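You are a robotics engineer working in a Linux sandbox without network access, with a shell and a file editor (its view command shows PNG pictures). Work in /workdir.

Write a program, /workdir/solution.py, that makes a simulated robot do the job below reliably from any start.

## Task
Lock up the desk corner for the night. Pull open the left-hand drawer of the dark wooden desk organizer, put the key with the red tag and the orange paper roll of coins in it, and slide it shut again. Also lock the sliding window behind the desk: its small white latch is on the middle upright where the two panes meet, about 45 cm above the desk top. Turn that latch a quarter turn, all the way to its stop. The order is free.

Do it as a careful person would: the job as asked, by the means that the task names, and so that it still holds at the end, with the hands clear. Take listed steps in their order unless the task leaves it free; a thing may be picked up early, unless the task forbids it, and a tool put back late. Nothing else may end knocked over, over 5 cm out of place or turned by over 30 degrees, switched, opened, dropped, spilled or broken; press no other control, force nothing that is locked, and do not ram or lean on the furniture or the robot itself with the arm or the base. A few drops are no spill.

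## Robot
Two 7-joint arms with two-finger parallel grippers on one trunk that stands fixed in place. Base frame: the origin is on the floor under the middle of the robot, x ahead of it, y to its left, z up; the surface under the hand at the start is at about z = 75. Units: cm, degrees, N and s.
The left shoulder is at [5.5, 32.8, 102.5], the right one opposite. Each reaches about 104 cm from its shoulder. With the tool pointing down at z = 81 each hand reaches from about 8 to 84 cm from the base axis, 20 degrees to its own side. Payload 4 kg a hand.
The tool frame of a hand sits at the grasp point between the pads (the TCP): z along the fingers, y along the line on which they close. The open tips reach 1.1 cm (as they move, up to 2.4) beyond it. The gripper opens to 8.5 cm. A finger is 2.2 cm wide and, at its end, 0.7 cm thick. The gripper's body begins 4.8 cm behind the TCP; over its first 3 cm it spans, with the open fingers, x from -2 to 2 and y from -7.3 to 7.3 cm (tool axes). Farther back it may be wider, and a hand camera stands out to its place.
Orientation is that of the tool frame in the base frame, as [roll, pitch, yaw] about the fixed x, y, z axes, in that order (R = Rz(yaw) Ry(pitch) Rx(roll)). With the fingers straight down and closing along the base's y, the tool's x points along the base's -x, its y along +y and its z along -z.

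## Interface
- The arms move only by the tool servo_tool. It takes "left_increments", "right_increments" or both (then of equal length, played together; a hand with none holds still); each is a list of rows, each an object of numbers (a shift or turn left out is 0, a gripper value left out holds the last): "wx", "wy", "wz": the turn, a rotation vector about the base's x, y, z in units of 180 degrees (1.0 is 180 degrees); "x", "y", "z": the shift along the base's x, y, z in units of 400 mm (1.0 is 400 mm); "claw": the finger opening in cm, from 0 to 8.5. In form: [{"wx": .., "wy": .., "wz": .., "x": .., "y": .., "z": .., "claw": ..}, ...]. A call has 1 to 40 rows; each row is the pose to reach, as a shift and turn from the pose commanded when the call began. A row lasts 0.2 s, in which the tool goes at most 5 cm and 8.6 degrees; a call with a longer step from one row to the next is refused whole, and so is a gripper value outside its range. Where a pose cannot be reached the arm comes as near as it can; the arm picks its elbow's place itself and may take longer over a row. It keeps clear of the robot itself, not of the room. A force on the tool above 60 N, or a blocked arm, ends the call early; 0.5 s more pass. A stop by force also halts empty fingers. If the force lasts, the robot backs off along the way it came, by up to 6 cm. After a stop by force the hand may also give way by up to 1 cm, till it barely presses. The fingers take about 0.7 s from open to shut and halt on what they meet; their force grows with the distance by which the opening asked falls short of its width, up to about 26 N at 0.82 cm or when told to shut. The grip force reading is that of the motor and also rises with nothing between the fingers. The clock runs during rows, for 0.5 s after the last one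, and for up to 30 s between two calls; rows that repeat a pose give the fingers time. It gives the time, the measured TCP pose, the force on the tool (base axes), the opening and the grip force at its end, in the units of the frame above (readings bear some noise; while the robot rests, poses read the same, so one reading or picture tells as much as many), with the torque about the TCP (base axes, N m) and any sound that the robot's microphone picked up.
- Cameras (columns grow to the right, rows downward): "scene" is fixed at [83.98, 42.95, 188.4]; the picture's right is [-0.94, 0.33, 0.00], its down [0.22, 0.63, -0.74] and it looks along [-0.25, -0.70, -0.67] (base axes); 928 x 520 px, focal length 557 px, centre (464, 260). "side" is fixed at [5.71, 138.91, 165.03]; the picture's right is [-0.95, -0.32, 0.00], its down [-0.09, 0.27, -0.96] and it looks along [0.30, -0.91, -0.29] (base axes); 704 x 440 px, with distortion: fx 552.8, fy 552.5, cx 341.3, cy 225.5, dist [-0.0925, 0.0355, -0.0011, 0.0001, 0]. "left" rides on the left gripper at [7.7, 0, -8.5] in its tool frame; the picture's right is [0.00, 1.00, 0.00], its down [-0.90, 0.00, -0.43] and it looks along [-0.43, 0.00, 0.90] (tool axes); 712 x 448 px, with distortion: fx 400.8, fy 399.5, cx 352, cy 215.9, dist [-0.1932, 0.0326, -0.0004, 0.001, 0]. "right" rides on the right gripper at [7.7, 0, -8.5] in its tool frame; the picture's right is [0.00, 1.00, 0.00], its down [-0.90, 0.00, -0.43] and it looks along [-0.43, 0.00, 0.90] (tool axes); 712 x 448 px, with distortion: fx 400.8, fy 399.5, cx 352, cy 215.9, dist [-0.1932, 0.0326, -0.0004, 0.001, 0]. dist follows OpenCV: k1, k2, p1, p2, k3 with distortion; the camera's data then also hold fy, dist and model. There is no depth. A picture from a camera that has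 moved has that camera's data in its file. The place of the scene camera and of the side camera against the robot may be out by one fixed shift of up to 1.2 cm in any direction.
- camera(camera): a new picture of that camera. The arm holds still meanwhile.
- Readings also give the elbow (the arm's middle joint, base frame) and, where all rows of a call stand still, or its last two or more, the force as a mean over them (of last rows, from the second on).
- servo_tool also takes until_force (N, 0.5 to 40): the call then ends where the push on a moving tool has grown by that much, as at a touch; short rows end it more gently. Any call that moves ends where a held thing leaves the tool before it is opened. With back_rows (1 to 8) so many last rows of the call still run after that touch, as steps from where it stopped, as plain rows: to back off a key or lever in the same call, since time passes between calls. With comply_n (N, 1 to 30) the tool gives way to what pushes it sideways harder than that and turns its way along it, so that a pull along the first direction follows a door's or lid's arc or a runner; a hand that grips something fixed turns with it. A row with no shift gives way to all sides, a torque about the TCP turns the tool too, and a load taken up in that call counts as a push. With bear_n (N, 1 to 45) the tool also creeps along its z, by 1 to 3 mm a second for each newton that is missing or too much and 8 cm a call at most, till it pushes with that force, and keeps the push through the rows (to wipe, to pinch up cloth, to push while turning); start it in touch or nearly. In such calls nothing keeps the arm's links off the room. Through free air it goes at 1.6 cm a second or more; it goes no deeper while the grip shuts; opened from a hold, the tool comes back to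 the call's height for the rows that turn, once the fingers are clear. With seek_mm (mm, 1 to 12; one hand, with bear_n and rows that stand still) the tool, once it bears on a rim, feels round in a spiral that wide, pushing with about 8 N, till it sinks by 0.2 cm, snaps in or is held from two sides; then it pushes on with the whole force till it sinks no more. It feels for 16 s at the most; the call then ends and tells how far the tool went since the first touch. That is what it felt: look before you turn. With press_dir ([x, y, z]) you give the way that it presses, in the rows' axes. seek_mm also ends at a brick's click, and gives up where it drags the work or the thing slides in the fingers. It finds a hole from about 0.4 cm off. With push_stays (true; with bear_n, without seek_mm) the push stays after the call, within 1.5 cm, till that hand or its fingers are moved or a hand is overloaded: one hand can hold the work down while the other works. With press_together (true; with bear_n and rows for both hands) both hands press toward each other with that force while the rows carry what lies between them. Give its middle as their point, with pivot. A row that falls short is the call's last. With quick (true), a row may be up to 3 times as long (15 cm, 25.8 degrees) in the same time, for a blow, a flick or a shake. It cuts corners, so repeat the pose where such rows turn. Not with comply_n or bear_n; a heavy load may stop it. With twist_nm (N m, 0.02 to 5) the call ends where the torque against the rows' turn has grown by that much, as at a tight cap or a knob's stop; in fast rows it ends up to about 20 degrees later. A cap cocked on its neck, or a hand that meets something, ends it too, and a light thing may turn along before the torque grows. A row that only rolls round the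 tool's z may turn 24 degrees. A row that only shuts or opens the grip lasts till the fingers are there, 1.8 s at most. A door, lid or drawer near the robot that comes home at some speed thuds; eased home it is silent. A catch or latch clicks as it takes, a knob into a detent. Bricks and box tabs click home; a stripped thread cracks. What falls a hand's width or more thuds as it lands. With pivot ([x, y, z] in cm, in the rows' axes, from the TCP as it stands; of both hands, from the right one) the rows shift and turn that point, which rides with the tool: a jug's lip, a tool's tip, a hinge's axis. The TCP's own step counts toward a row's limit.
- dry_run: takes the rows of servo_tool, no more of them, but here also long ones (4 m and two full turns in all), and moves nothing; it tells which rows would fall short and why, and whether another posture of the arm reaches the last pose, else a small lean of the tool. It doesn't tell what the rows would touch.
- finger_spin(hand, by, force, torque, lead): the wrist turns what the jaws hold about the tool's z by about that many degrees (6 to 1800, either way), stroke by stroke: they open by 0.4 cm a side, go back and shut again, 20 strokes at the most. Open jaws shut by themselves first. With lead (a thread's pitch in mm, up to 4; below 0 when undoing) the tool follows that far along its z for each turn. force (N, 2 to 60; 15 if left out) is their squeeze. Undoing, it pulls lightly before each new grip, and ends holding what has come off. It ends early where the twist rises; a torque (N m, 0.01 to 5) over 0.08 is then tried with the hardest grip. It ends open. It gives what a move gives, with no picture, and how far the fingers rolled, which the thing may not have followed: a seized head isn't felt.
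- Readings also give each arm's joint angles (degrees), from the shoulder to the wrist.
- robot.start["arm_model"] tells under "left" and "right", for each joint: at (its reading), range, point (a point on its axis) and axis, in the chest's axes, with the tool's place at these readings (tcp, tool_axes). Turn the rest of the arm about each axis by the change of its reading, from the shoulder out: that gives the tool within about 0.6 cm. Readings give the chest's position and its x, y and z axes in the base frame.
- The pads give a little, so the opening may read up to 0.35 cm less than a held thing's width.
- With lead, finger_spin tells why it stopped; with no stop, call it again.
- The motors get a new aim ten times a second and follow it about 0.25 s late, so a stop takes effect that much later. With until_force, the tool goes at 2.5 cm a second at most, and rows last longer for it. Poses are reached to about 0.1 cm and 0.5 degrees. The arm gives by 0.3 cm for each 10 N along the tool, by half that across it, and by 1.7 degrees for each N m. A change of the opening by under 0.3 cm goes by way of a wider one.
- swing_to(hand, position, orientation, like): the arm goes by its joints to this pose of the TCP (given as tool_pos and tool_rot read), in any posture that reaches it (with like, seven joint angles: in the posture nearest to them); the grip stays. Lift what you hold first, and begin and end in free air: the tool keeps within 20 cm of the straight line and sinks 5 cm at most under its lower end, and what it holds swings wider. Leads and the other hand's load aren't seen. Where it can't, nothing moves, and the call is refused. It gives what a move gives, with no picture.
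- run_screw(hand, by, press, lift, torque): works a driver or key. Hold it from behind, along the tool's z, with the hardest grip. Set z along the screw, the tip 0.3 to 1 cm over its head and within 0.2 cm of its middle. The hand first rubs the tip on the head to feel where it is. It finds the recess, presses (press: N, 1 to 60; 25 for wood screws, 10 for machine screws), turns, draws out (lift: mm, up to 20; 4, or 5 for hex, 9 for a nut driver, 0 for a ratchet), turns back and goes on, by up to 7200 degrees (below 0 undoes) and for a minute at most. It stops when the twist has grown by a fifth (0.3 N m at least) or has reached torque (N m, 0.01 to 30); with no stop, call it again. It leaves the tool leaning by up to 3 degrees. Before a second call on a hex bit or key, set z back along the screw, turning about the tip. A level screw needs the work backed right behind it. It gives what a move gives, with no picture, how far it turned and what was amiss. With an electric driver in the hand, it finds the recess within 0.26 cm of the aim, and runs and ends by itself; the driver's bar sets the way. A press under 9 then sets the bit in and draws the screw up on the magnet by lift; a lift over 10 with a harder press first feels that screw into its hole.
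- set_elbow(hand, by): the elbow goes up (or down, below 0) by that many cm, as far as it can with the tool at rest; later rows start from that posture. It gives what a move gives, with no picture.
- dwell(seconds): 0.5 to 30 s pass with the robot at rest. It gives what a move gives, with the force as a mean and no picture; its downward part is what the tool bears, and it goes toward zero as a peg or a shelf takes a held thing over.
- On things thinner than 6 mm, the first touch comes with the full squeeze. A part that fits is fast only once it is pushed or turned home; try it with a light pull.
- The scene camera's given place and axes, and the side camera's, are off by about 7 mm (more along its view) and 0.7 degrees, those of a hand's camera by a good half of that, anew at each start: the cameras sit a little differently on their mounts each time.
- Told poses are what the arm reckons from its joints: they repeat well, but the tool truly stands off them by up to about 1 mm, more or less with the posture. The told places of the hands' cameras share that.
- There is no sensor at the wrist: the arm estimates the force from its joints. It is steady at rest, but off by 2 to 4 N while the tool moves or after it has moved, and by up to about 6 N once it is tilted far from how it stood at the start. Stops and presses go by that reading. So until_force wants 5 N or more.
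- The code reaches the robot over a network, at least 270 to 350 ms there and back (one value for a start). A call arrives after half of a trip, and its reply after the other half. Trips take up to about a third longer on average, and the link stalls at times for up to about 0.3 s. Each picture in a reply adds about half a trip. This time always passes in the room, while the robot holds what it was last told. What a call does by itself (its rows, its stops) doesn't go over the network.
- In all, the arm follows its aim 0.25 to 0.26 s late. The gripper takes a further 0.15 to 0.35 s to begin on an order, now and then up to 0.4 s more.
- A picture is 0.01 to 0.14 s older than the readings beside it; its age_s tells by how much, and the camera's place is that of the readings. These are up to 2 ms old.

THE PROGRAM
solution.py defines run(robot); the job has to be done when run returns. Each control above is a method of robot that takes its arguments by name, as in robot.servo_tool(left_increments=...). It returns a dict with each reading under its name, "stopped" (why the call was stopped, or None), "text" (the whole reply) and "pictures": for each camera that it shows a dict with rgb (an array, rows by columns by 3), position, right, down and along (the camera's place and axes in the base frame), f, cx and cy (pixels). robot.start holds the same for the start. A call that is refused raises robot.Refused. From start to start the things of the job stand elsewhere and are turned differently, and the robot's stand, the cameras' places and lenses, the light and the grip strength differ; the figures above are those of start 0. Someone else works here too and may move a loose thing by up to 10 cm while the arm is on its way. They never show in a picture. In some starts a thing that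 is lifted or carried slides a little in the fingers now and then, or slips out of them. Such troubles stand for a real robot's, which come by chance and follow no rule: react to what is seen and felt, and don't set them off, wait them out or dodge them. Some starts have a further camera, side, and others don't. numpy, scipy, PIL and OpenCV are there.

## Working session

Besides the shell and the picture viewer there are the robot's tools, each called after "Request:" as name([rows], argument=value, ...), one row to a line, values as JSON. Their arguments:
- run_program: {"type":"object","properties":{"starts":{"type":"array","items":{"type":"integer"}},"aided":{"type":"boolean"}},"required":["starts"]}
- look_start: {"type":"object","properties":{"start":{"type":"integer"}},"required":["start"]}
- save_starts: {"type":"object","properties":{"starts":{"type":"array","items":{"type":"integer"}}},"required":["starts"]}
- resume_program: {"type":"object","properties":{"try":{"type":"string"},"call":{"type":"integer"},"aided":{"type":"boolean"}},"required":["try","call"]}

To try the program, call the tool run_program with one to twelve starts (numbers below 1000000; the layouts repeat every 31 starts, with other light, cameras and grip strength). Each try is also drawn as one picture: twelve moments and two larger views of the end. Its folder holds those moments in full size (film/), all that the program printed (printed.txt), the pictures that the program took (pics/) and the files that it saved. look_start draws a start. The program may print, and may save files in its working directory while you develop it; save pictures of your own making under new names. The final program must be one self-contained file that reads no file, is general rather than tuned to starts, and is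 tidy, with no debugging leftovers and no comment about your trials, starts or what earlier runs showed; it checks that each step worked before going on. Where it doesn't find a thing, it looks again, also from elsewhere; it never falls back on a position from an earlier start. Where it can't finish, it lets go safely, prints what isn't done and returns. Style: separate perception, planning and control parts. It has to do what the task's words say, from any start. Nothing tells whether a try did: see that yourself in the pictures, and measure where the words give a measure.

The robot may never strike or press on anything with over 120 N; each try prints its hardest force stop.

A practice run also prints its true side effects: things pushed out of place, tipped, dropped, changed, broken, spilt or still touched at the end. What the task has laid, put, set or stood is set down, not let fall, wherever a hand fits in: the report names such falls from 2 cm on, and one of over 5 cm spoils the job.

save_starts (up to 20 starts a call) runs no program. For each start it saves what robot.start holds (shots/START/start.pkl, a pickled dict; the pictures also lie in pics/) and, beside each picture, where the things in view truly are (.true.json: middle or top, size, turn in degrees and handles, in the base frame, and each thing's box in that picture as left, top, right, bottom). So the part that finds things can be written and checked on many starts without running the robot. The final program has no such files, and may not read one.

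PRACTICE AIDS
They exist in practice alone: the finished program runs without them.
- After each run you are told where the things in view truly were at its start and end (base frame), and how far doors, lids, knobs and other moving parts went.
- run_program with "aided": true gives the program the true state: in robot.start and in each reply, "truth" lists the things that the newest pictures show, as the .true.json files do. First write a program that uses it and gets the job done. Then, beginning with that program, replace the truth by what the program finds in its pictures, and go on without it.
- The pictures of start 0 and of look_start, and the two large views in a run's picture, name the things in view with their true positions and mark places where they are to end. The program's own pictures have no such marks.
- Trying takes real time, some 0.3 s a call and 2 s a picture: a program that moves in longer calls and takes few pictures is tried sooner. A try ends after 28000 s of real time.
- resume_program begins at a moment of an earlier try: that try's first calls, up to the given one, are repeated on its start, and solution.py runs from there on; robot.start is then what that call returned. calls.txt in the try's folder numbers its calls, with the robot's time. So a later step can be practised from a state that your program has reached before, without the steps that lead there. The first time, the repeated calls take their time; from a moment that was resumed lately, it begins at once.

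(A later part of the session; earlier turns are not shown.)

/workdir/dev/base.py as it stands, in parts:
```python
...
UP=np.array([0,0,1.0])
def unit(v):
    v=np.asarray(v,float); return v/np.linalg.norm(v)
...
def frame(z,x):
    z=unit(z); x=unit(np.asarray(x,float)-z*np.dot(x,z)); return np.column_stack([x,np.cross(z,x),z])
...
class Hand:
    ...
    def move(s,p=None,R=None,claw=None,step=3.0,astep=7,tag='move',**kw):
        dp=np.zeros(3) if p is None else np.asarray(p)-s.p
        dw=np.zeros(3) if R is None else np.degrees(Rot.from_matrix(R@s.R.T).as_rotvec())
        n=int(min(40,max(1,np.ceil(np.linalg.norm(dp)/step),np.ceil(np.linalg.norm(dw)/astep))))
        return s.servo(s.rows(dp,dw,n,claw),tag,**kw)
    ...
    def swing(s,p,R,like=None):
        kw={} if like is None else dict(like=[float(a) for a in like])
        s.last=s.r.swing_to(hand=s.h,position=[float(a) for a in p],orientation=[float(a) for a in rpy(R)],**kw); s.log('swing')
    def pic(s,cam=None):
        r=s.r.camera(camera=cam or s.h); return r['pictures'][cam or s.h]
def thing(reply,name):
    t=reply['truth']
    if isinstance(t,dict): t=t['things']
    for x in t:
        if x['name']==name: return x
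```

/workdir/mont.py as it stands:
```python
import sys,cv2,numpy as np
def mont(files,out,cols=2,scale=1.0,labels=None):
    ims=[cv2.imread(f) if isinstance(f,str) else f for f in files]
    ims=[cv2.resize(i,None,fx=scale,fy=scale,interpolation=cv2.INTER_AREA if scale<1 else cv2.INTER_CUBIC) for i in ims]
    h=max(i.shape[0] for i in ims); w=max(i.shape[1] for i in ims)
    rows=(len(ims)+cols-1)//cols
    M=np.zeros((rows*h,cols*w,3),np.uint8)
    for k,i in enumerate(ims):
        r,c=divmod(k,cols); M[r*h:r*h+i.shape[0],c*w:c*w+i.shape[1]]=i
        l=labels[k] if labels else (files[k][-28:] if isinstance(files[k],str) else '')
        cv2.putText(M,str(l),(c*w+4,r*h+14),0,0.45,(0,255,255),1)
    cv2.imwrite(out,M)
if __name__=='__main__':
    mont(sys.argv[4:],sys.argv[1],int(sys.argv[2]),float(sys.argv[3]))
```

View /workdir/tmp/a.png

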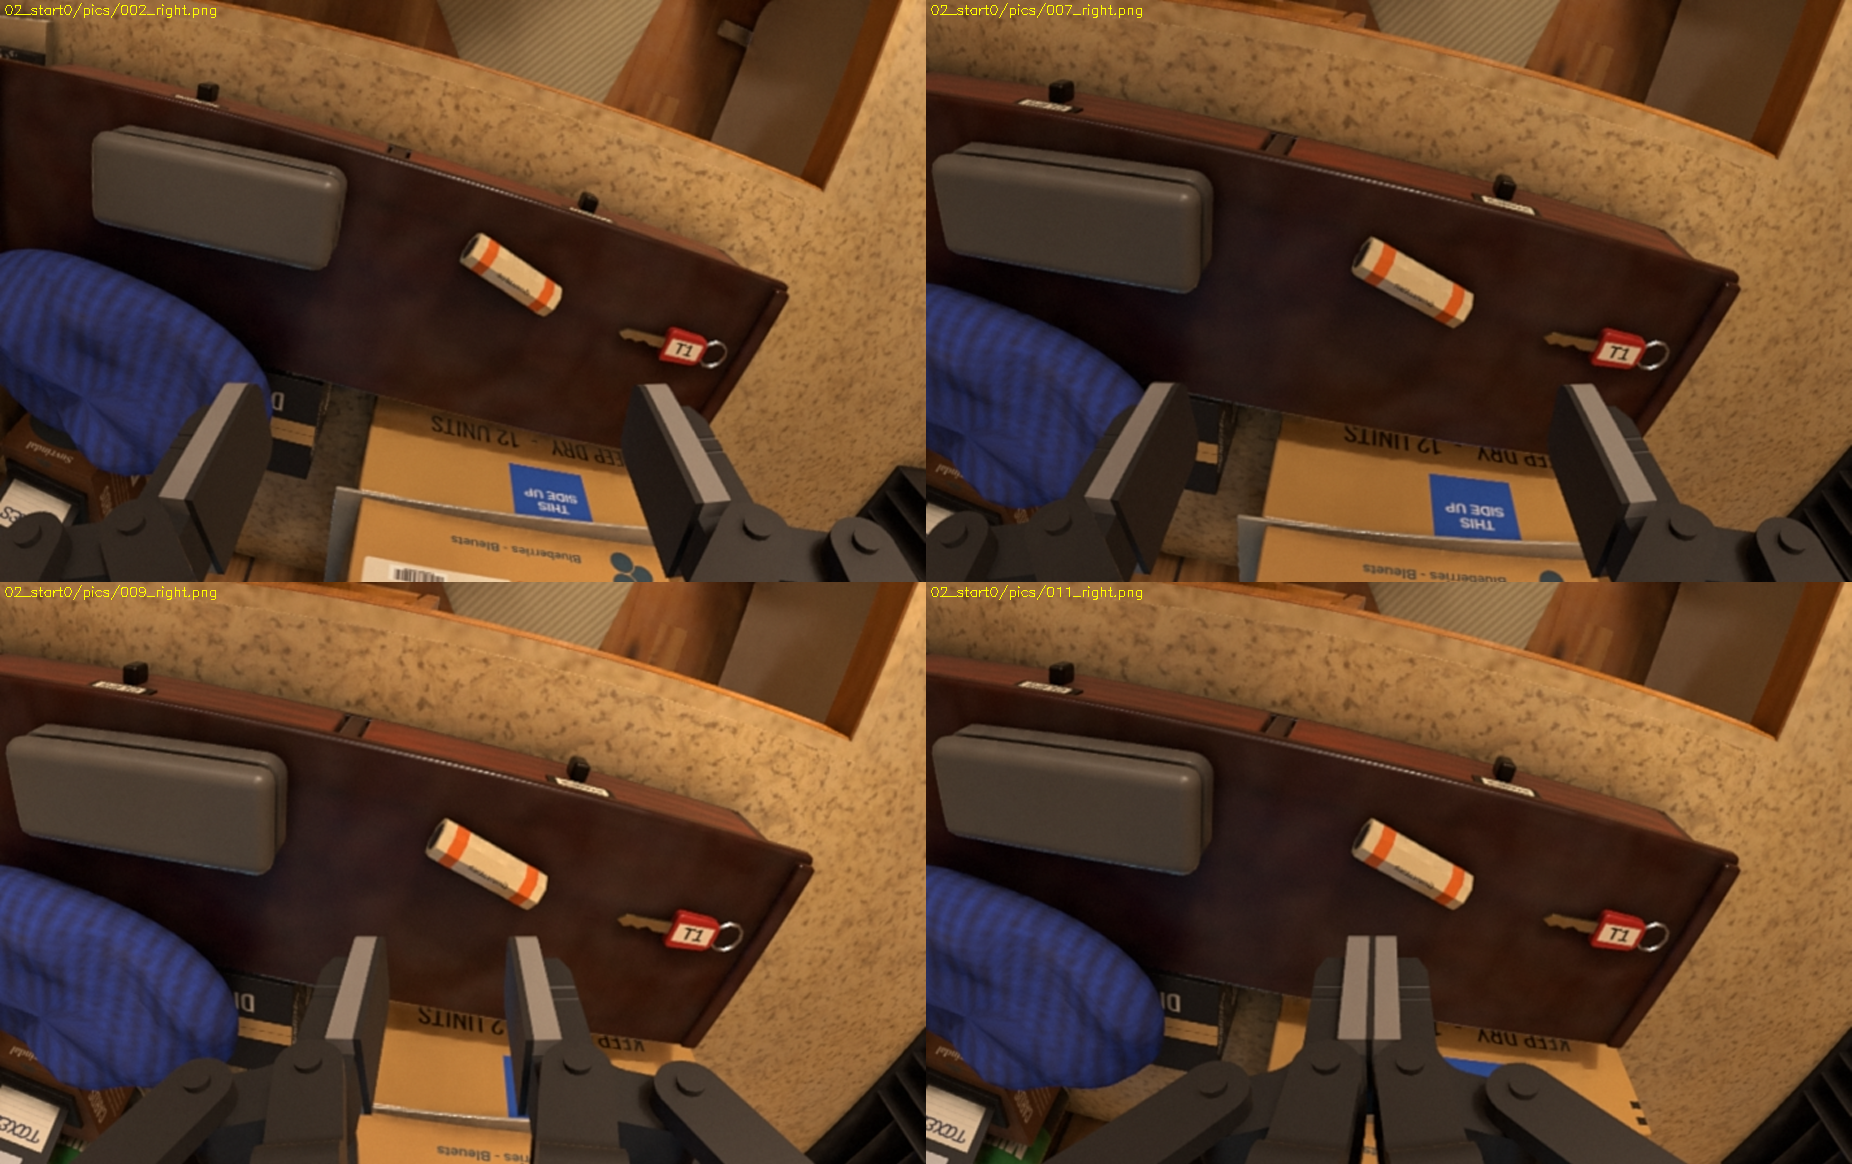

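```bash
cd /workdir; cat >> dev/base.py <<'E'
class BK(Kin):
    def forward(s,Q):
        N=len(Q); R=np.tile(np.eye(3),(N,1,1)); t=np.zeros((N,3)); P=[];A=[]
        for i in range(7):
            P.append(R@s.pts[i]+t); A.append(R@s.ax[i])
            x,y,z=s.ax[i]; K=np.array([[0,-z,y],[z,0,-x],[-y,x,0]]); a=np.radians(Q[:,i]-s.at[i])[:,None,None]
            R=R@(np.eye(3)+np.sin(a)*K+(1-np.cos(a))*(K@K))
            t=P[-1]-R@s.pts[i]
        return R@s.tcp+t,R@s.R0,np.stack(P,1),np.stack(A,1)
    def solve(s,Q,p,R,it):
        for k in range(it+1):
            pp,RR,P,A=s.forward(Q)
            e=np.hstack([p-pp,30*Rot.from_matrix(R@RR.transpose(0,2,1)).as_rotvec()])
            if k==it: break
            J=np.concatenate([np.cross(A,pp[:,None]-P),30*A],2)
            d=np.degrees(J@np.linalg.solve(J.transpose(0,2,1)@J+np.eye(6),e[...,None]))[...,0]
            Q=Q+d*np.minimum(1,25/(np.abs(d).max(1,keepdims=True)+1e-9))
        return Q,np.linalg.norm(e,axis=1)
    def margin(s,Q): return np.minimum(Q-s.range[:,0],s.range[:,1]-Q).min(-1)
    def best(s,q,path):
        rng=np.random.default_rng(0)
        Q=rng.uniform(s.range[:,0],s.range[:,1],(400,7)); Q,e=s.solve(Q,*path[0],40)
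        Q=(Q+180)%360-180; Q=Q[(e<0.1)&(s.margin(Q)>2)]
        Q0=Q.copy(); m=s.margin(Q); ez=s.forward(Q)[2][:,3,2]
        for (p0,R0),(p1,R1) in zip(path,path[1:]):
            w=Rot.from_matrix(R1@R0.T).as_rotvec(); n=int(max(1,np.linalg.norm(p1-p0)/3,np.degrees(np.linalg.norm(w))/8))
            for k in range(1,n+1):
                Q,e=s.solve(Q,p0+(p1-p0)*k/n,Rot.from_rotvec(w*k/n).as_matrix()@R0,3)
                m=np.minimum(m,np.where(e<0.2,s.margin(Q),-50)); ez=np.minimum(ez,s.forward(Q)[2][:,3,2])
        sc=np.minimum(m,20)*3+np.minimum(ez,125)*2-np.abs(Q0-q).sum(1)*0.08
        i=np.argmax(sc); print('best',Q0[i].round(),m[i],ez[i],len(Q0))
        return Q0[i]
def tilted(n,deg,x):
    return frame(-UP*np.cos(np.radians(deg))-n*np.sin(np.radians(deg)),x)
E
cat > dev/e2.py <<'E'
def run(robot):
    H=Hand(robot); K=BK(robot.start,'right')
    d=thing(robot.start,'stamp drawer'); n=unit(d['axis']); kn=np.array(d['handles'][0]); left=np.cross(n,UP)
    L=thing(robot.start,'window latch'); ax=unit(L['axis']); pv=np.array(L['pivot'])
    path=[(kn+n*0+UP*30,tilted(n,0,-n)),(kn+n*12+UP*10,tilted(n,55,-n)),(kn+n*7+UP*4,tilted(n,55,-n)),(kn+n*7+UP*4,tilted(n,30,-n)),(kn+n*3+UP*4,tilted(n,30,-n)),(kn+n*3+UP*30,tilted(n,30,-n))]
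    q=K.best(H.q,path)
    H.swing(*path[0],like=q); print(H.last['text']); H.pic()
    for p,R in path[1:]:
        H.move(p,R); H.pic()
    H.pic('scene');H.pic('side')
    side=np.cross(ax,UP)
    path=[(pv-ax*35+UP*5,frame(ax,UP)),(pv-ax*15,frame(ax,UP)),(pv-ax*8,frame(ax,UP)),(pv-ax*8,frame(ax,side)),(pv-ax*15,frame(ax,side)),(pv-ax*35+UP*5,frame(ax,side))]
    q=K.best(H.q,path)
    H.swing(*path[0],like=q); H.pic()
    for p,R in path[1:]:
        H.move(p,R); H.pic()
    H.pic('scene');H.pic('side')
E
cat dev/base.py dev/e2.py > solution.py
```

```text
(no output)
```

Request:
run_program(starts=[0], aided=true)

```text
start 0: the program ran to its end; ended at 42 s after 28 calls; force stops 0; side effects: none; picture: runs/003_start0/film.png
truly, at the start (base frame, cm): stamp drawer middle [67.5, -21.1, 78.2], slid to 0.0 (shut 0.0, open 11.0); ignition key middle [75.0, -15.5, 84.4], turned -45.0 degrees; coin roll middle [62.9, -23.9, 85.2], turned -155.0 degrees; window latch middle [86.4, -77.6, 121.9], turned to 90.0 degrees (shut 0.0, open 90.0); glasses case lid middle [48.1, -37.8, 87.0], turned to -0.0 degrees (shut 0.0, open 100.0); glasses case middle [48.1, -37.8, 85.0], turned -133.0 degrees; knitted hat middle [53.8, -54.0, 87.6]; clip drawer middle [45.7, -41.8, 78.2], slid to 0.0 (shut 0.0, open 11.0); desk organizer middle [58.8, -33.8, 79.8], turned -137.0 degrees; pencil middle [39.6, -64.4, 85.3], turned -128.0 degrees; pen middle [37.0, -66.3, 84.9], turned -152.0 degrees; pen middle [38.1, -67.3, 85.0], turned -91.0 degrees; pencil cup middle [38.4, -65.5, 82.9], turned -135.0 degrees
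truly, at the end (base frame, cm): stamp drawer middle [67.5, -21.1, 78.2], slid to 0.0 (shut 0.0, open 11.0); ignition key middle [75.0, -15.5, 84.4], turned -45.0 degrees; coin roll middle [62.9, -23.9, 85.2], turned -155.0 degrees; window latch middle [86.4, -77.6, 121.9], turned to 90.0 degrees (shut 0.0, open 90.0); tall carton wall-side flap middle [50.7, -76.6, 101.0], turned to 2.0 degrees (shut -88.0, open 175.0); tied cable bundle middle [83.6, -43.5, 98.9], turned -83.0 degrees; berry box rear flap middle [94.5, -46.7, 107.6], turned to -0.0 degrees (shut -88.0, open 175.0); knitted hat middle [53.8, -54.0, 87.6]; floppy disk middle [61.6, -76.8, 91.4], turned -141.0 degrees; berry box middle [87.7, -39.6, 97.8], turned -136.0 degrees; tall carton front flap middle [39.6, -76.4, 96.0], turned to 172.0 degrees (shut -88.0, open 175.0); tall carton rear flap middle [50.6, -87.4, 101.0], turned to 3.0 degrees (shut -88.0, open 175.0); glasses case lid middle [48.1, -37.8, 87.0], turned to -0.0 degrees (shut 0.0, open 100.0)
truly, parts that move: stamp drawer slides from 0 (shut) to 110 (open) mm: 0 at the start, 0 to 0 on the way, 0 at the end; window latch turns from 0 (shut) to 90 (open) degrees: 90 at the start, 90 to 90 on the way, 90 at the end; glasses case lid turns from 0 (shut) to 100 (open) degrees: -0 at the start, -0 to -0 on the way, -0 at the end; clip drawer slides from 0 (shut) to 110 (open) mm: 0 at the start, 0 to 0 on the way, 0 at the end; berry box wall-side flap turns from -88 (shut) to 175 (open) degrees: 22 at the start, 22 to 22 on the way, 22 at the end; berry box rear flap turns from -88 (shut) to 175 (open) degrees: -0 at the start, -0 to -0 on the way, -0 at the end; tall carton wall-side flap turns from -88 (shut) to 175 (open) degrees: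 2 at the start, 2 to 2 on the way, 2 at the end; tall carton front flap turns from -88 (shut) to 175 (open) degrees: 172 at the start, 172 to 172 on the way, 172 at the end
t axes: [[1.0, 0.0, 0.0], [0.0, 1.0, 0.0], [0.0, 0.0, 1.0]]
move t 9.7 p [54.74, -7.71, 88.96] r [-179.4, -55.0, -46.8] F [1.9, 0.9, 0.8] T [0.3, 0.24, 0.15] w 8.53 0.0 q [62.1, 50.0, 13.4, 87.6, 49.9, 64.9, -130.2] el [21.6, -4.69, 129.39] stop None {}
move t 11.7 p [58.16, -11.33, 82.88] r [-179.7, -55.0, -47.1] F [-0.1, 2.8, 2.1] T [0.28, 0.25, 0.01] w 8.53 0.1 q [57.5, 56.2, 14.6, 88.9, 53.6, 57.2, -134.7] el [25.29, -3.71, 125.7] stop None {}
move t 13.9 p [58.13, -11.22, 82.9] r [179.6, -30.1, -46.4] F [0.3, 0.4, 0.0] T [0.11, 0.06, 0.05] w 8.53 0.1 q [38.8, 46.5, 0.7, 87.3, 39.3, 50.9, -111.5] el [30.1, -14.32, 131.41] stop None {}
move t 15.7 p [61.0, -14.2, 82.86] r [-179.9, -29.8, -46.7] F [-0.4, 0.2, 1.3] T [0.17, -0.01, 0.1] w 8.53 0.1 q [34.5, 46.8, 1.1, 86.5, 39.5, 48.6, -107.6] el [31.59, -16.12, 131.31] stop None {}
move t 18.9 p [60.91, -14.35, 108.96] r [-179.8, -29.8, -46.8] F [0.3, 0.6, 0.4] T [0.02, 0.09, 0.15] w 8.53 0.1 q [32.2, 31.7, -3.1, 62.9, 31.4, 81.7, -85.1] el [25.0, -21.68, 138.3] stop None {}
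best [ 64.  47. 107. 116.  21. -13. -65.] 29.031661553283698 124.77514406204338 272
solution.py:129: UserWarning: Gimbal lock detected. Setting third angle to zero since it is not possible to uniquely determine all angles.
  H.swing(*path[0],like=q); H.pic()
swing t 26.7 p [60.53, -53.26, 126.98] r [-61.0, -89.8, -163.9] F [1.2, 1.3, -0.2] T [0.58, -0.05, -0.12] w 8.53 0.1 q [63.7, 47.0, 107.1, 116.1, 17.7, -13.2, -61.9] el [20.99, -5.6, 130.69] stop None {}
move t 29.5 p [74.73, -67.38, 122.06] r [92.4, -89.7, 42.4] F [1.9, 2.0, 0.0] T [0.33, -0.05, -0.13] w 8.53 0.1 q [26.8, 54.9, 83.5, 92.1, 13.6, -17.2, -67.2] el [37.51, -18.29, 126.18] stop None {}
move t 31.5 p [79.61, -72.35, 121.97] r [-149.4, -90.0, -75.5] F [-0.6, 1.2, 1.2] T [0.56, 0.27, 0.17] w 8.53 0.0 q [15.5, 56.2, 75.8, 78.5, 14.2, -13.0, -67.8] el [40.3, -24.5, 125.39] stop None {}
move t 35.5 p [79.66, -72.33, 122.08] r [-90.1, 0.3, -134.7] F [0.4, 2.6, 0.2] T [0.51, 0.05, -0.11] w 8.53 0.1 q [10.5, 48.0, 58.3, 78.2, -24.6, -14.6, -105.9] el [37.2, -28.11, 130.3] stop None {}
move t 37.5 p [74.61, -67.43, 121.88] r [-90.1, -0.3, -135.0] F [0.9, 1.1, 1.7] T [0.75, 0.12, 0.19] w 8.53 0.0 q [21.7, 43.4, 64.3, 92.4, -24.1, -19.9, -105.6] el [33.6, -23.0, 132.59] stop None {}
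move t 40.3 p [60.58, -53.2, 126.99] r [-90.1, 0.3, -135.1] F [1.4, -0.2, 1.6] T [0.71, 0.02, 0.13] w 8.53 0.1 q [66.7, 36.4, 98.4, 115.8, -35.8, -15.7, -92.1] el [17.28, -10.09, 136.01] stop None {}
```

```bash
cd /workdir; ls runs/003_start0/pics/*.png | tr '\n' ' '; F=($(ls runs/003_start0/pics/*_right.png)); python3 mont.py tmp/a.png 2 1.2 ${F[@]:1:6}; python3 mont.py tmp/b.png 2 1.2 ${F[@]:7:6}; head -30 runs/003_start0/printed.txt | cut -c1-250
```

```text
runs/003_start0/pics/000_left.png runs/003_start0/pics/000_right.png runs/003_start0/pics/000_scene.png runs/003_start0/pics/000_side.png runs/003_start0/pics/003_right.png runs/003_start0/pics/005_right.png runs/003_start0/pics/008_right.png runs/003_start0/pics/010_right.png runs/003_start0/pics/012_right.png runs/003_start0/pics/015_right.png runs/003_start0/pics/016_scene.png runs/003_start0/pics/017_side.png runs/003_start0/pics/020_right.png runs/003_start0/pics/022_right.png runs/003_start0/pics/024_right.png runs/003_start0/pics/027_right.png runs/003_start0/pics/030_right.png runs/003_start0/pics/032_right.png runs/003_start0/pics/033_scene.png runs/003_start0/pics/034_side.png best [ 13.  43. -10.  35.   7. 102. -66.] 14.827275571001167 125.83587322970885 156
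swing t 6.4 p [63.05, -16.38, 108.87] r [179.8, -0.1, -46.4] F [0.4, -0.1, 0.4] T [-0.01, -0.02, -0.08] w 8.53 0.0 q [12.8, 43.7, -11.4, 34.4, 8.2, 102.5, -65.8] el [34.41, -27.1, 132.99] stop None {}
clock: 6.4
left_tool_pos: [37.39, 33.52, 112.96]
left_tool_rot: [180.0, 0.1, 180.0]
left_wrist_force: [-0.4, 0.3, 0.3]
left_wrist_torque: [0.1, -0.18, 0.02]
left_grip_width: 8.53
left_grasp_force: 0.0
left_joint angles: [-109.0, -20.7, -77.5, 89.8, -20.3, 94.5, -149.4]
left_elbow: [10.02, 18.11, 141.59]
right_tool_pos: [63.05, -16.38, 108.87]
right_tool_rot: [179.8, -0.1, -46.4]
right_wrist_force: [0.4, -0.1, 0.4]
right_wrist_torque: [-0.01, -0.02, -0.08]
right_grip_width: 8.53
right_grasp_force: 0.0
right_joint angles: [12.8, 43.7, -11.4, 34.4, 8.2, 102.5, -65.8]
right_elbow: [34.41, -27.1, 132.99]
chest position: [-0.02, 0.0, 102.47]
chest axes: [[1.0, 0.0, 0.0], [0.0, 1.0, 0.0], [0.0, 0.0, 1.0]]
move t 9.7 p [54.74, -7.71, 88.96] r [-179.4, -55.0, -46.8] F [1.9, 0.9, 0.8] T [0.3, 0.24, 0.15] w 8.53 0.0 q [62.1, 50.0, 13.4, 87.6, 49.9, 64.9, -130.2] el [21.6, -4.69, 129.39] stop None {}
move t 11.7 p [58.16, -11.33, 82.88] r [-179.7, -55.0, -47.1] F [-0.1, 2.8, 2.1] T [0.28, 0.25, 0.01] w 8.53 0.1 q [57.5, 56.2, 14.6, 88.9, 53.6, 57.2, -134.7] el [25.29, -3.71, 125.7] stop None {}
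move t 13.9 p [58.13, -11.22, 82.9] r [179.6, -30.1, -46.4] F [0.3, 0.4, 0.0] T [0.11, 0.06, 0.05] w 8.53 0.1 q [38.8, 46.5, 0.7, 87.3, 39.3, 50.9, -111.5] el [30.1, -14.32, 131.41] stop None {}
move t 15.7 p [61.0, -14.2, 82.86] r [-179.9, -29.8, -46.7] F [-0.4, 0.2, 1.3] T [0.17, -0.01, 0.1] w 8.53 0.1 q [34.5, 46.8, 1.1, 86.5, 39.5, 48.6, -107.6] el [31.59, -16.12, 131.31] stop None {}
move t 18.9 p [60.91, -14.35, 108.96] r [-179.8, -29.8, -46.8] F [0.3, 0.6, 0.4] T [0.02, 0.09, 0.15] w 8.53 0.1 q [32.2, 31.7, -3.1, 62.9, 31.4, 81.7, -85.1] el [25.0, -21.68, 138.3] stop None {}
best [ 64.  47. 107. 116.  21. -13. -65.] 29.031661553283698 124.77514406204338 272
solution.py:129: UserWarning: Gimbal lock detected. Setting third angle to zero since it is not possible to uniquely determine all angles.
  H.swing(*path[0],like=q); H.pic()
swing t 26.7 p [60.53, -53.26, 126.98] r [-61.0, -89.8, -163.9] F [1.2, 1.3, -0.2] T [0.58, -0.05, -0.12] w 8.53 0.1 q [63.7, 47.0, 107.1, 116.1, 17.7, -13.2, -61.9] el [20.99, -5.6, 130.69] stop None {}
```

View /workdir/tmp/a.png

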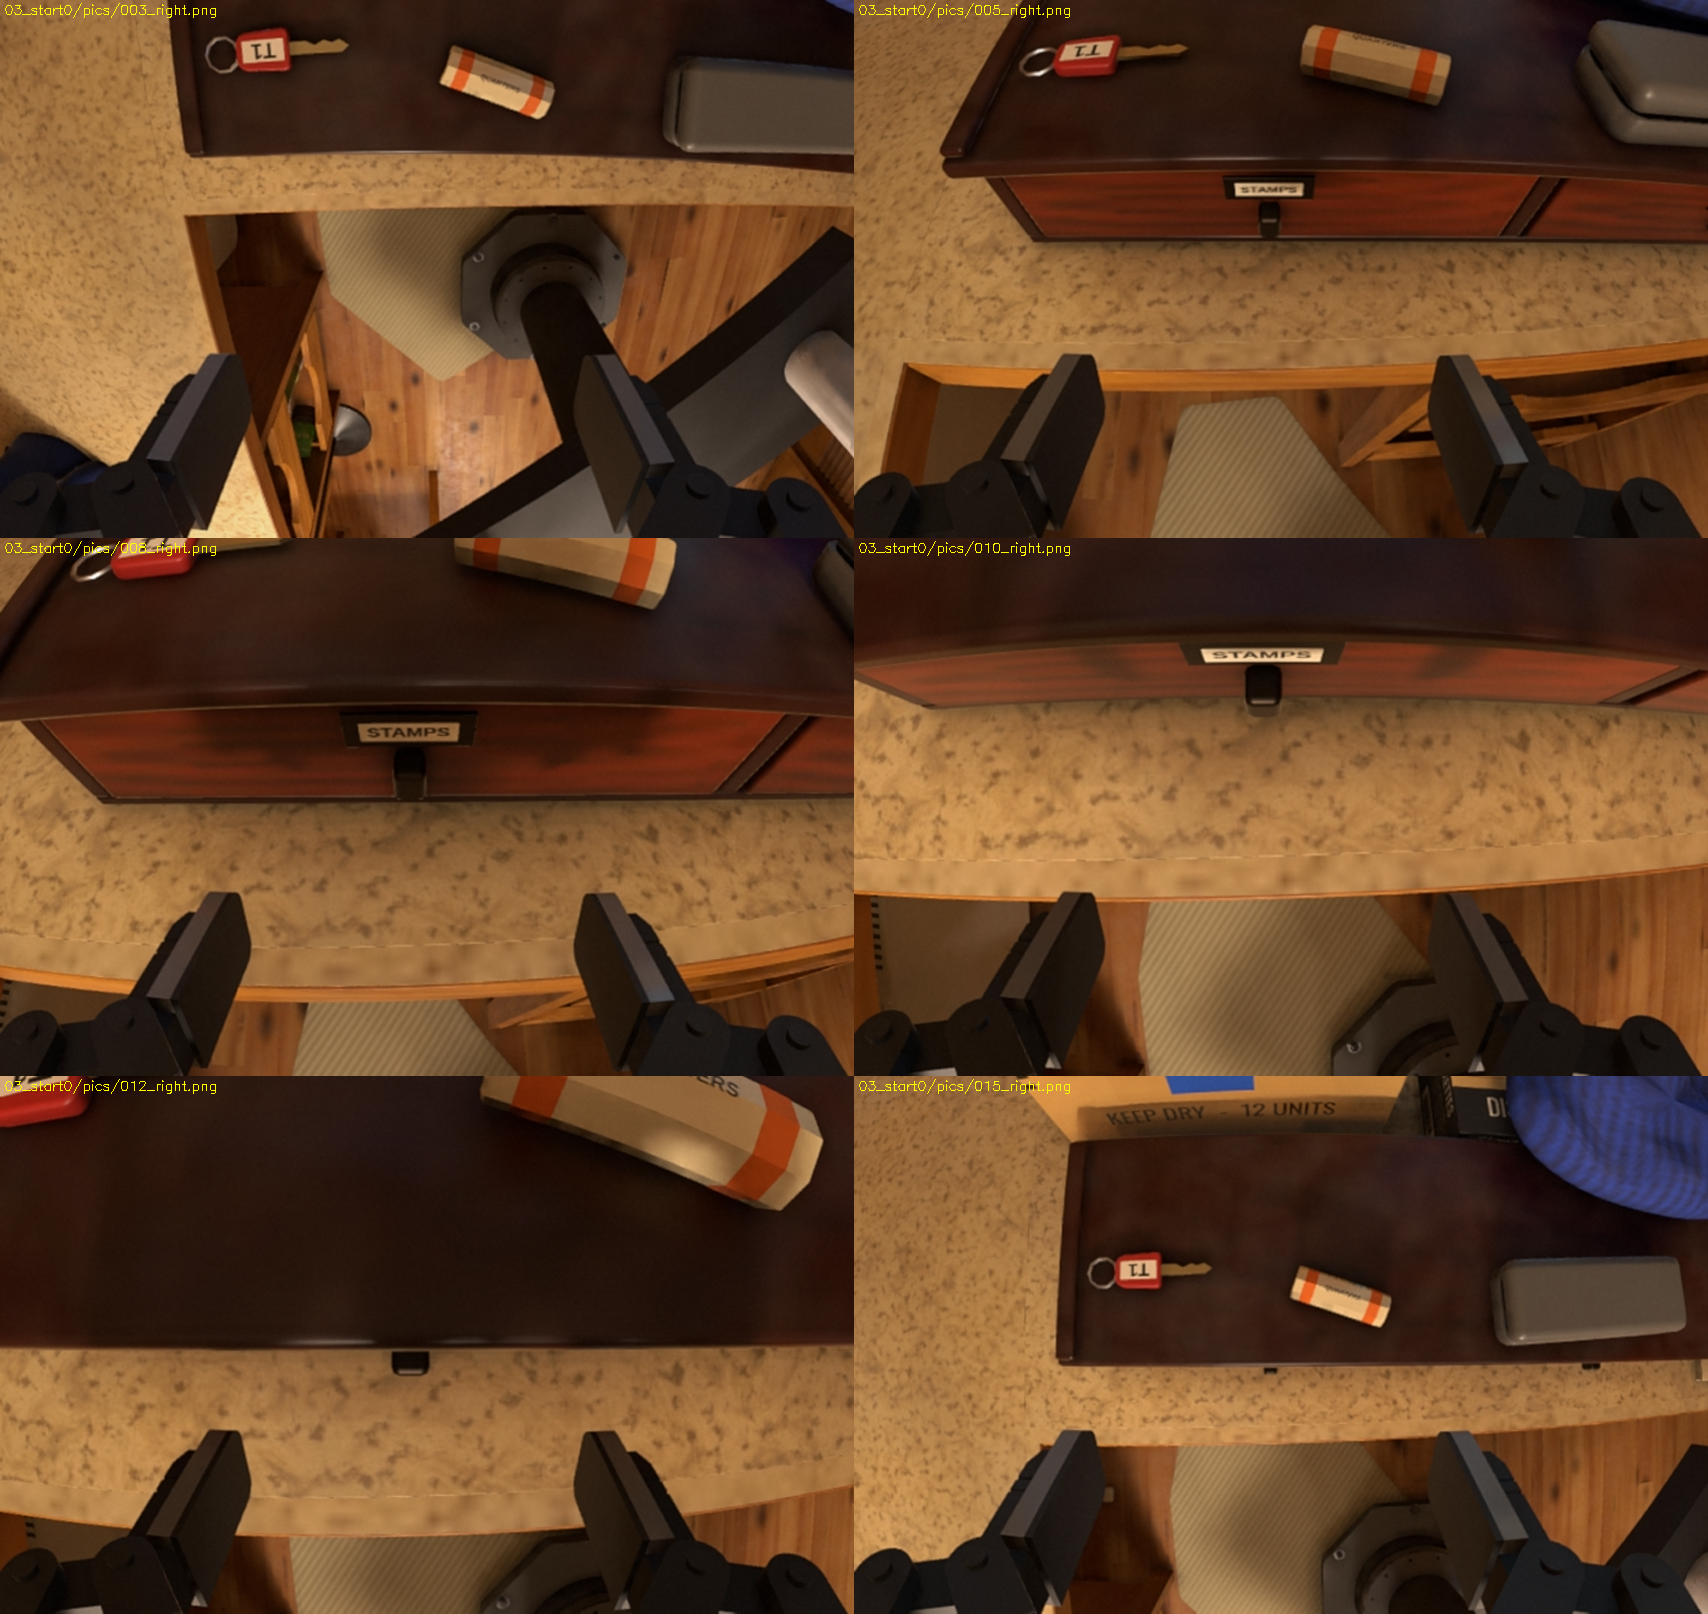

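View /workdir/tmp/b.png

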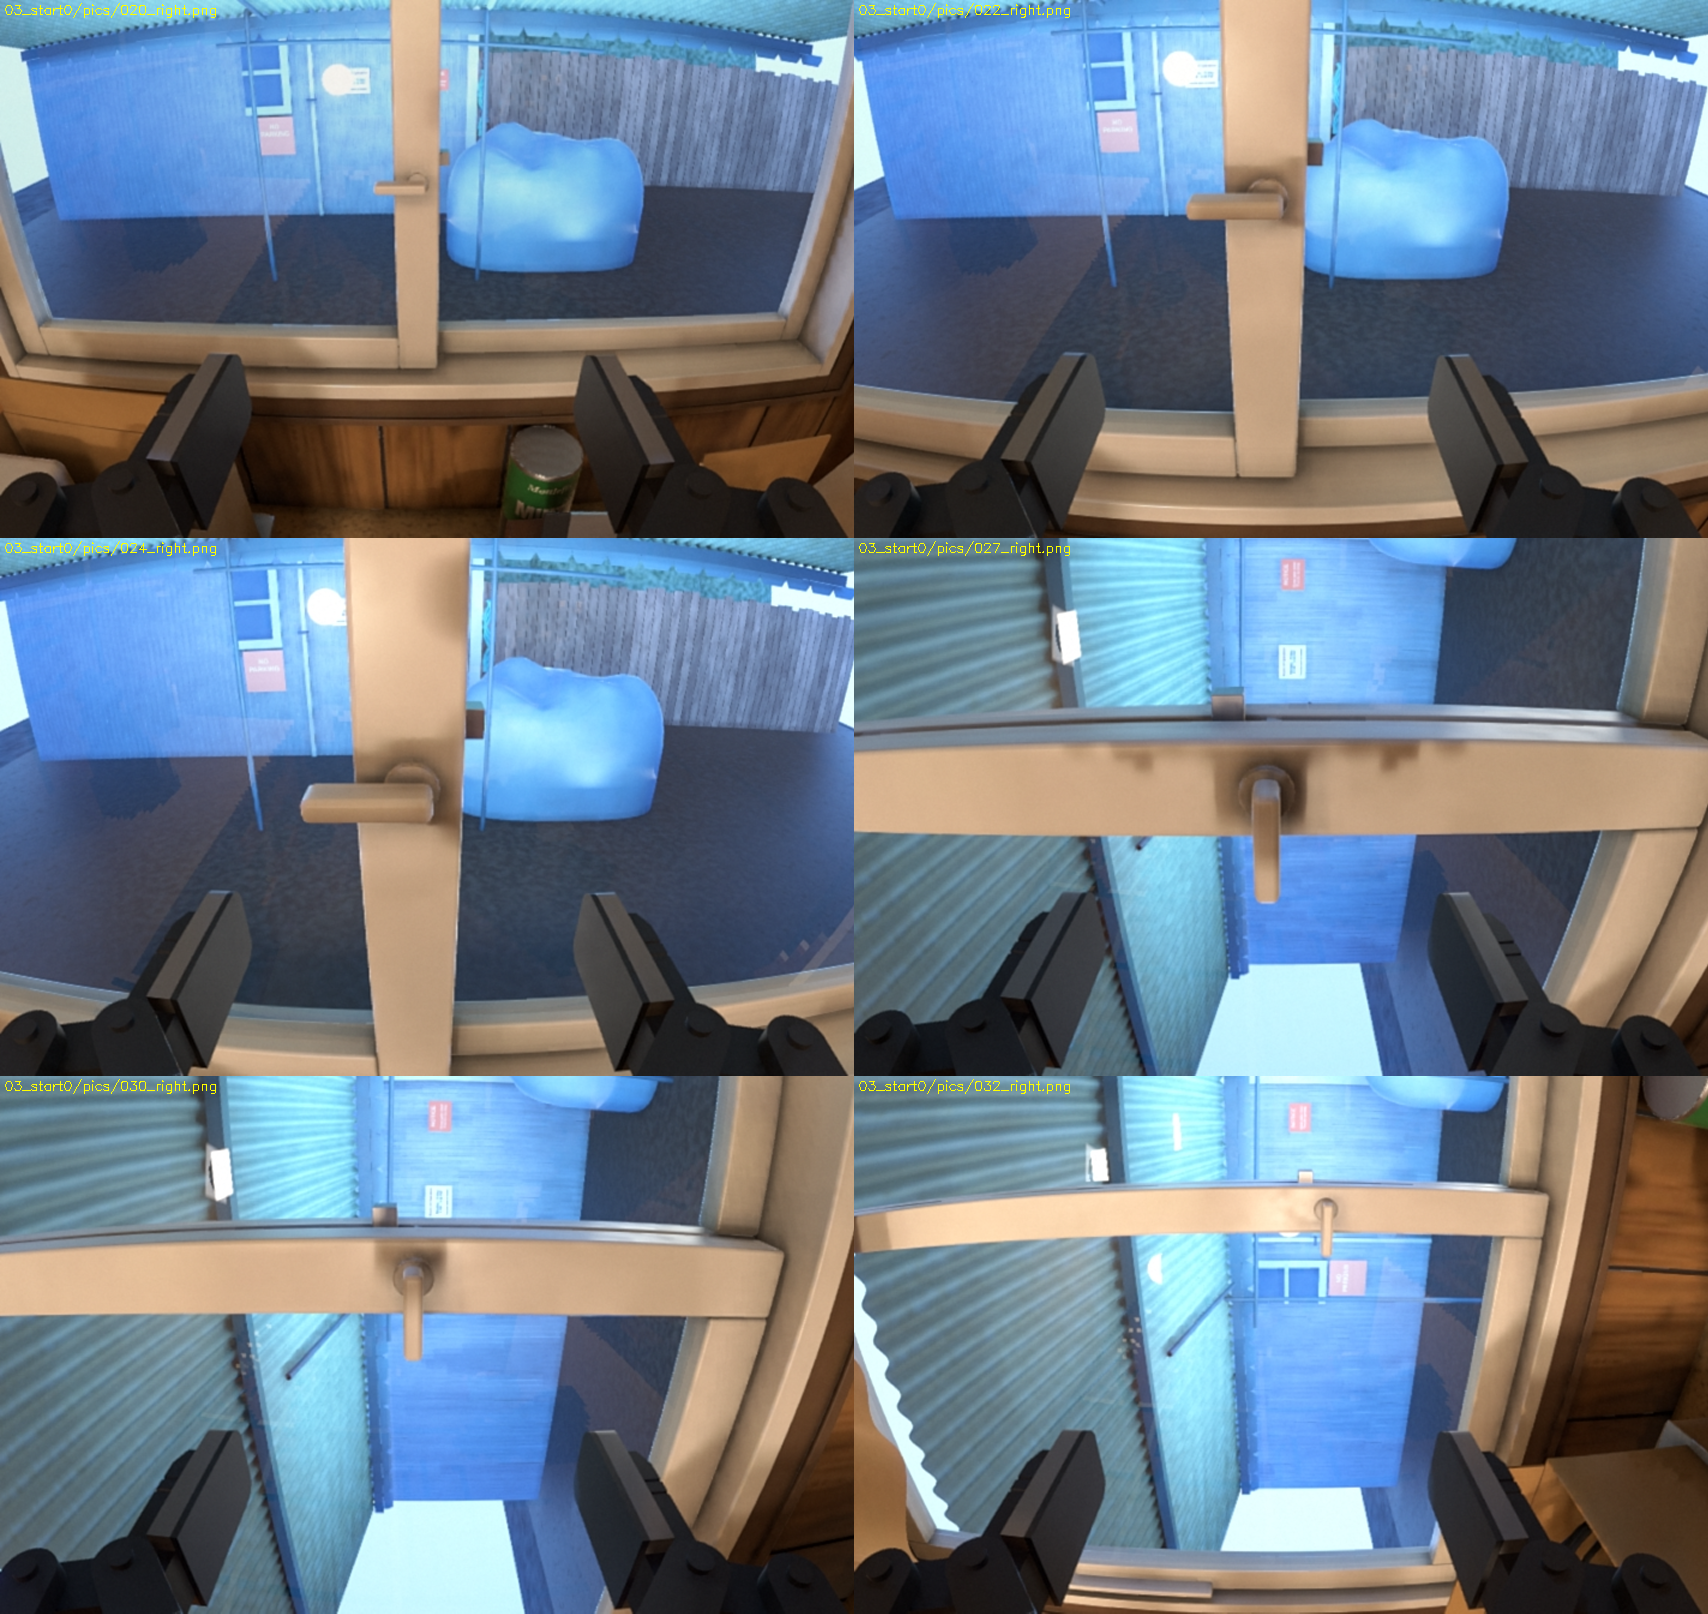

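```bash
cd /workdir; cat > dev/cal.py <<'E'
exec(open('dev/base.py').read())
import json,glob,sys,time,itertools
np.set_printoptions(precision=2,suppress=True,linewidth=200)
def load(f):
    d=json.load(open(f[:-4]+'.json')); d['rgb']=cv2.imread(f)[...,::-1].copy(); return d
class View:
    def __init__(s,p,fix=np.zeros(6)):
        s.rgb=p['rgb']; s.K=np.array([[p['f'],0,p['cx']],[0,p.get('fy',p['f']),p['cy']],[0,0,1.]])
        s.dist=np.array(p.get('dist',np.zeros(5)),float)
        s.R0=Rot.from_matrix(np.column_stack([p['right'],p['down'],p['along']])).as_matrix(); s.c0=np.array(p['position'],float); s.set(fix)
    def set(s,fix):
        s.R=s.R0@Rot.from_rotvec(np.radians(fix[3:])).as_matrix(); s.c=s.c0+s.R0@fix[:3]
    def norm(s,uv):
        u=cv2.undistortPointsIter(np.array(uv,float).reshape(-1,1,2),s.K,s.dist,None,None,(3,40,1e-8)).reshape(-1,2)
        return np.c_[u,np.ones(len(u))]
    def rays(s,uv):
        d=s.norm(uv)@s.R.T; return d/np.linalg.norm(d,axis=1,keepdims=True)
    def project(s,P):
        X=(np.asarray(P,float)-s.c)@s.R; x=X[...,0]/X[...,2]; y=X[...,1]/X[...,2]; r=x*x+y*y
        k1,k2,p1,p2,k3=s.dist; g=1+k1*r+k2*r*r+k3*r**3
        return np.stack([s.K[0,0]*(x*g+2*p1*x*y+p2*(r+2*x*x))+s.K[0,2],s.K[1,1]*(y*g+p1*(r+2*y*y)+2*p2*x*y)+s.K[1,2]],-1)
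    def hit(s,uv,p0,nrm):
        d=s.rays(uv); return s.c+d*(((p0-s.c)@nrm)/(d@nrm))[:,None]
def calib(V):
    sift=cv2.SIFT_create(3000,contrastThreshold=0.015); F=[]
    for v in V:
        g=cv2.cvtColor(v.rgb,cv2.COLOR_RGB2GRAY); k,d=sift.detectAndCompute(g,None)
        F.append((v.norm([a.pt for a in k]),d))
    M=[]
    for i,j in itertools.combinations(range(len(V)),2):
        if np.linalg.norm(V[i].c-V[j].c)<2 or V[i].R[:,2]@V[j].R[:,2]<0.5: continue
        m=[a for a,b in cv2.BFMatcher().knnMatch(F[i][1],F[j][1],k=2) if a.distance<0.75*b.distance]
        if not m: continue
        a=F[i][0][[x.queryIdx for x in m]]; b=F[j][0][[x.trainIdx for x in m]]
        ok=np.linalg.norm(a-b,axis=1)>0.01
        M.append([i,j,a[ok],b[ok]])
    def epi(i,j,a,b):
        t=unit(V[j].c-V[i].c); A=a@V[i].R.T; B=b@V[j].R.T
        A/=np.linalg.norm(A,axis=1,keepdims=True); B/=np.linalg.norm(B,axis=1,keepdims=True)
        ca=np.cross(t,A); cb=np.cross(t,B)
        return 400*(ca*B).sum(1)/np.sqrt((ca**2).sum(1)+(cb**2).sum(1))
    def res(x):
        for v in V: v.set(x)
        return np.concatenate([epi(*m) for m in M]+[x/np.array([.4,.4,.4,.4,.4,.4])])
    x=np.zeros(6)
    for th in (15,4,1.5):
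        res(x)
        for m in M:
            ok=np.abs(epi(*m))<th; m[2]=m[2][ok]; m[3]=m[3][ok]
        r=least_squares(res,x,loss='soft_l1',f_scale=0.5); x=r.x
        print(x,len(r.fun),np.median(np.abs(r.fun)))
    res(x); print([(m[0],m[1],len(m[2]),round(float(np.median(np.abs(epi(*m)))),2)) for m in M if len(m[2])>3])
    return x
if __name__=='__main__':
    fs=sorted(glob.glob('runs/002_start0/pics/*right.png'))[:4]+sorted(glob.glob('runs/003_start0/pics/*right.png'))[1:]
    V=[View(load(f)) for f in fs]
    calib(V[:10]); calib(V[10:]); calib(V[4:10]); calib([V[0],V[4],V[5],V[9]])
E
python3 dev/cal.py
```

```text
[ 0.35 -0.4   0.2   0.09  0.24 -0.12] 12397 0.2456093411732019
[ 0.36 -0.4   0.21  0.09  0.23 -0.11] 12023 0.23596798059897867
[ 0.36 -0.4   0.21  0.09  0.23 -0.12] 11843 0.23198530813371493
[(0, 1, 221, 0.18), (0, 2, 192, 0.16), (0, 3, 149, 0.23), (0, 4, 61, 0.17), (0, 5, 56, 0.16), (0, 6, 45, 0.32), (0, 7, 55, 0.15), (0, 8, 43, 0.12), (0, 9, 145, 0.35), (1, 2, 820, 0.18), (1, 3, 701, 0.1), (1, 4, 307, 0.21), (1, 5, 317, 0.24), (1, 6, 166, 0.24), (1, 7, 217, 0.23), (1, 8, 135, 0.12), (1, 9, 576, 0.21), (2, 3, 806, 0.19), (2, 4, 290, 0.17), (2, 5, 367, 0.28), (2, 6, 185, 0.34), (2, 7, 222, 0.22), (2, 8, 139, 0.22), (2, 9, 518, 0.23), (3, 4, 211, 0.26), (3, 5, 415, 0.29), (3, 6, 210, 0.23), (3, 7, 267, 0.22), (3, 8, 182, 0.11), (3, 9, 467, 0.22), (4, 5, 98, 0.51), (4, 6, 55, 0.67), (4, 7, 94, 0.65), (4, 8, 72, 0.32), (4, 9, 564, 0.34), (5, 6, 345, 0.37), (5, 7, 284, 0.26), (5, 8, 182, 0.15), (5, 9, 228, 0.24), (6, 7, 345, 0.32), (6, 8, 275, 0.36), (6, 9, 118, 0.36), (7, 8, 376, 0.28), (7, 9, 187, 0.34), (8, 9, 129, 0.31)]
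[ 0.1   0.01 -0.11  0.3   0.1   0.5 ] 1197 0.33601155988554854
[ 0.06 -0.01 -0.04  0.33  0.29  0.18] 1063 0.2951093107452205
[ 0.06 -0.03 -0.03  0.32  0.3   0.14] 937 0.2433833362533154
[(0, 1, 223, 0.22), (0, 2, 192, 0.24), (0, 3, 7, 0.42), (0, 4, 8, 0.44), (0, 5, 25, 0.37), (1, 2, 327, 0.21), (1, 5, 28, 0.24), (2, 5, 24, 0.19), (3, 4, 46, 0.23), (3, 5, 13, 0.26), (4, 5, 28, 0.34)]
[ 3.39 -0.29  0.22  0.07  0.1  -0.13] 3516 0.2208574509875237
[ 3.26 -0.29  0.23  0.07  0.1  -0.13] 3406 0.21448356768883026
[ 3.24 -0.28  0.23  0.07  0.1  -0.12] 3358 0.21167232094537472
[(0, 1, 98, 0.2), (0, 2, 55, 0.23), (0, 3, 94, 0.31), (0, 4, 72, 0.22), (0, 5, 563, 0.16), (1, 2, 346, 0.25), (1, 3, 284, 0.22), (1, 4, 183, 0.21), (1, 5, 228, 0.15), (2, 3, 346, 0.2), (2, 4, 275, 0.17), (2, 5, 118, 0.12), (3, 4, 374, 0.29), (3, 5, 187, 0.18), (4, 5, 129, 0.27)]
[ 0.34 -0.22  0.28  0.29  0.23 -0.21] 1207 0.19109101019010347
[ 0.35 -0.2   0.3   0.32  0.22 -0.2 ] 1180 0.18027999083703
[ 0.36 -0.2   0.3   0.31  0.21 -0.21] 1162 0.17568782673197753
[(0, 1, 63, 0.34), (0, 2, 59, 0.28), (0, 3, 145, 0.25), (1, 2, 98, 0.26), (1, 3, 563, 0.11), (2, 3, 228, 0.23)]
```

```bash
cd /workdir; cat > dev/geo.py <<'E'
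__name__='x'
exec(open('dev/cal.py').read())
from mont import mont
def ortho(v,o,a,b,ra,rb,s,gain=1.0):
    A,B=np.meshgrid(np.arange(ra[0],ra[1],1/s),np.arange(rb[0],rb[1],1/s))
    uv=v.project(o+A[...,None]*a+B[...,None]*b).astype('f4')
    im=cv2.remap(v.rgb,uv[...,0],uv[...,1],cv2.INTER_CUBIC)[...,::-1].copy()
    im=(255*(im/255.)**gain).astype('u1')
    for x in range(int(np.ceil(ra[0])),int(ra[1])+1):
        for y in range(int(np.ceil(rb[0])),int(rb[1])+1):
            cv2.circle(im,(int((x-ra[0])*s),int((y-rb[0])*s)),2 if x==0 or y==0 else 1,(0,255,0),-1)
    return im
E
cat > dev/g1.py <<'E'
import sys; sys.path.insert(0,'.')
exec(open('dev/geo.py').read())
fix=np.array([.36,-.35,.23,.12,.22,-.13])
fs=sorted(glob.glob('runs/003_start0/pics/*right.png'))[1:]
V=[View(load(f),fix) for f in fs]
kn=np.array([63.0,-16.4,78.9]); n=unit([-.69,.73,0]); r=np.cross(UP,n)
ims=[]
for k in (1,2,3,4):
    ims.append(ortho(V[k],kn+UP*0.6,r,n,(-4,4),(-4,3),55,0.6))
for k in (1,2,3):
    ims.append(ortho(V[k],kn-n*0.9,r,-UP,(-4,4),(-4,3),55,0.6))
mont(ims,'tmp/a.png',4,1,['top']*4+['front']*3)
pv=np.array([85.3,-78,122.]); ax=unit([1,-1,0]); r=np.cross(ax,UP)
ims=[ortho(V[k],pv-ax*d,r,-UP,(-5,3),(-3,3),55) for d in (-0.4,1.7) for k in (7,8,9,10)]
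mont(ims,'tmp/b.png',4,1)
E
python3 dev/g1.py
```

```text
(no output)
```

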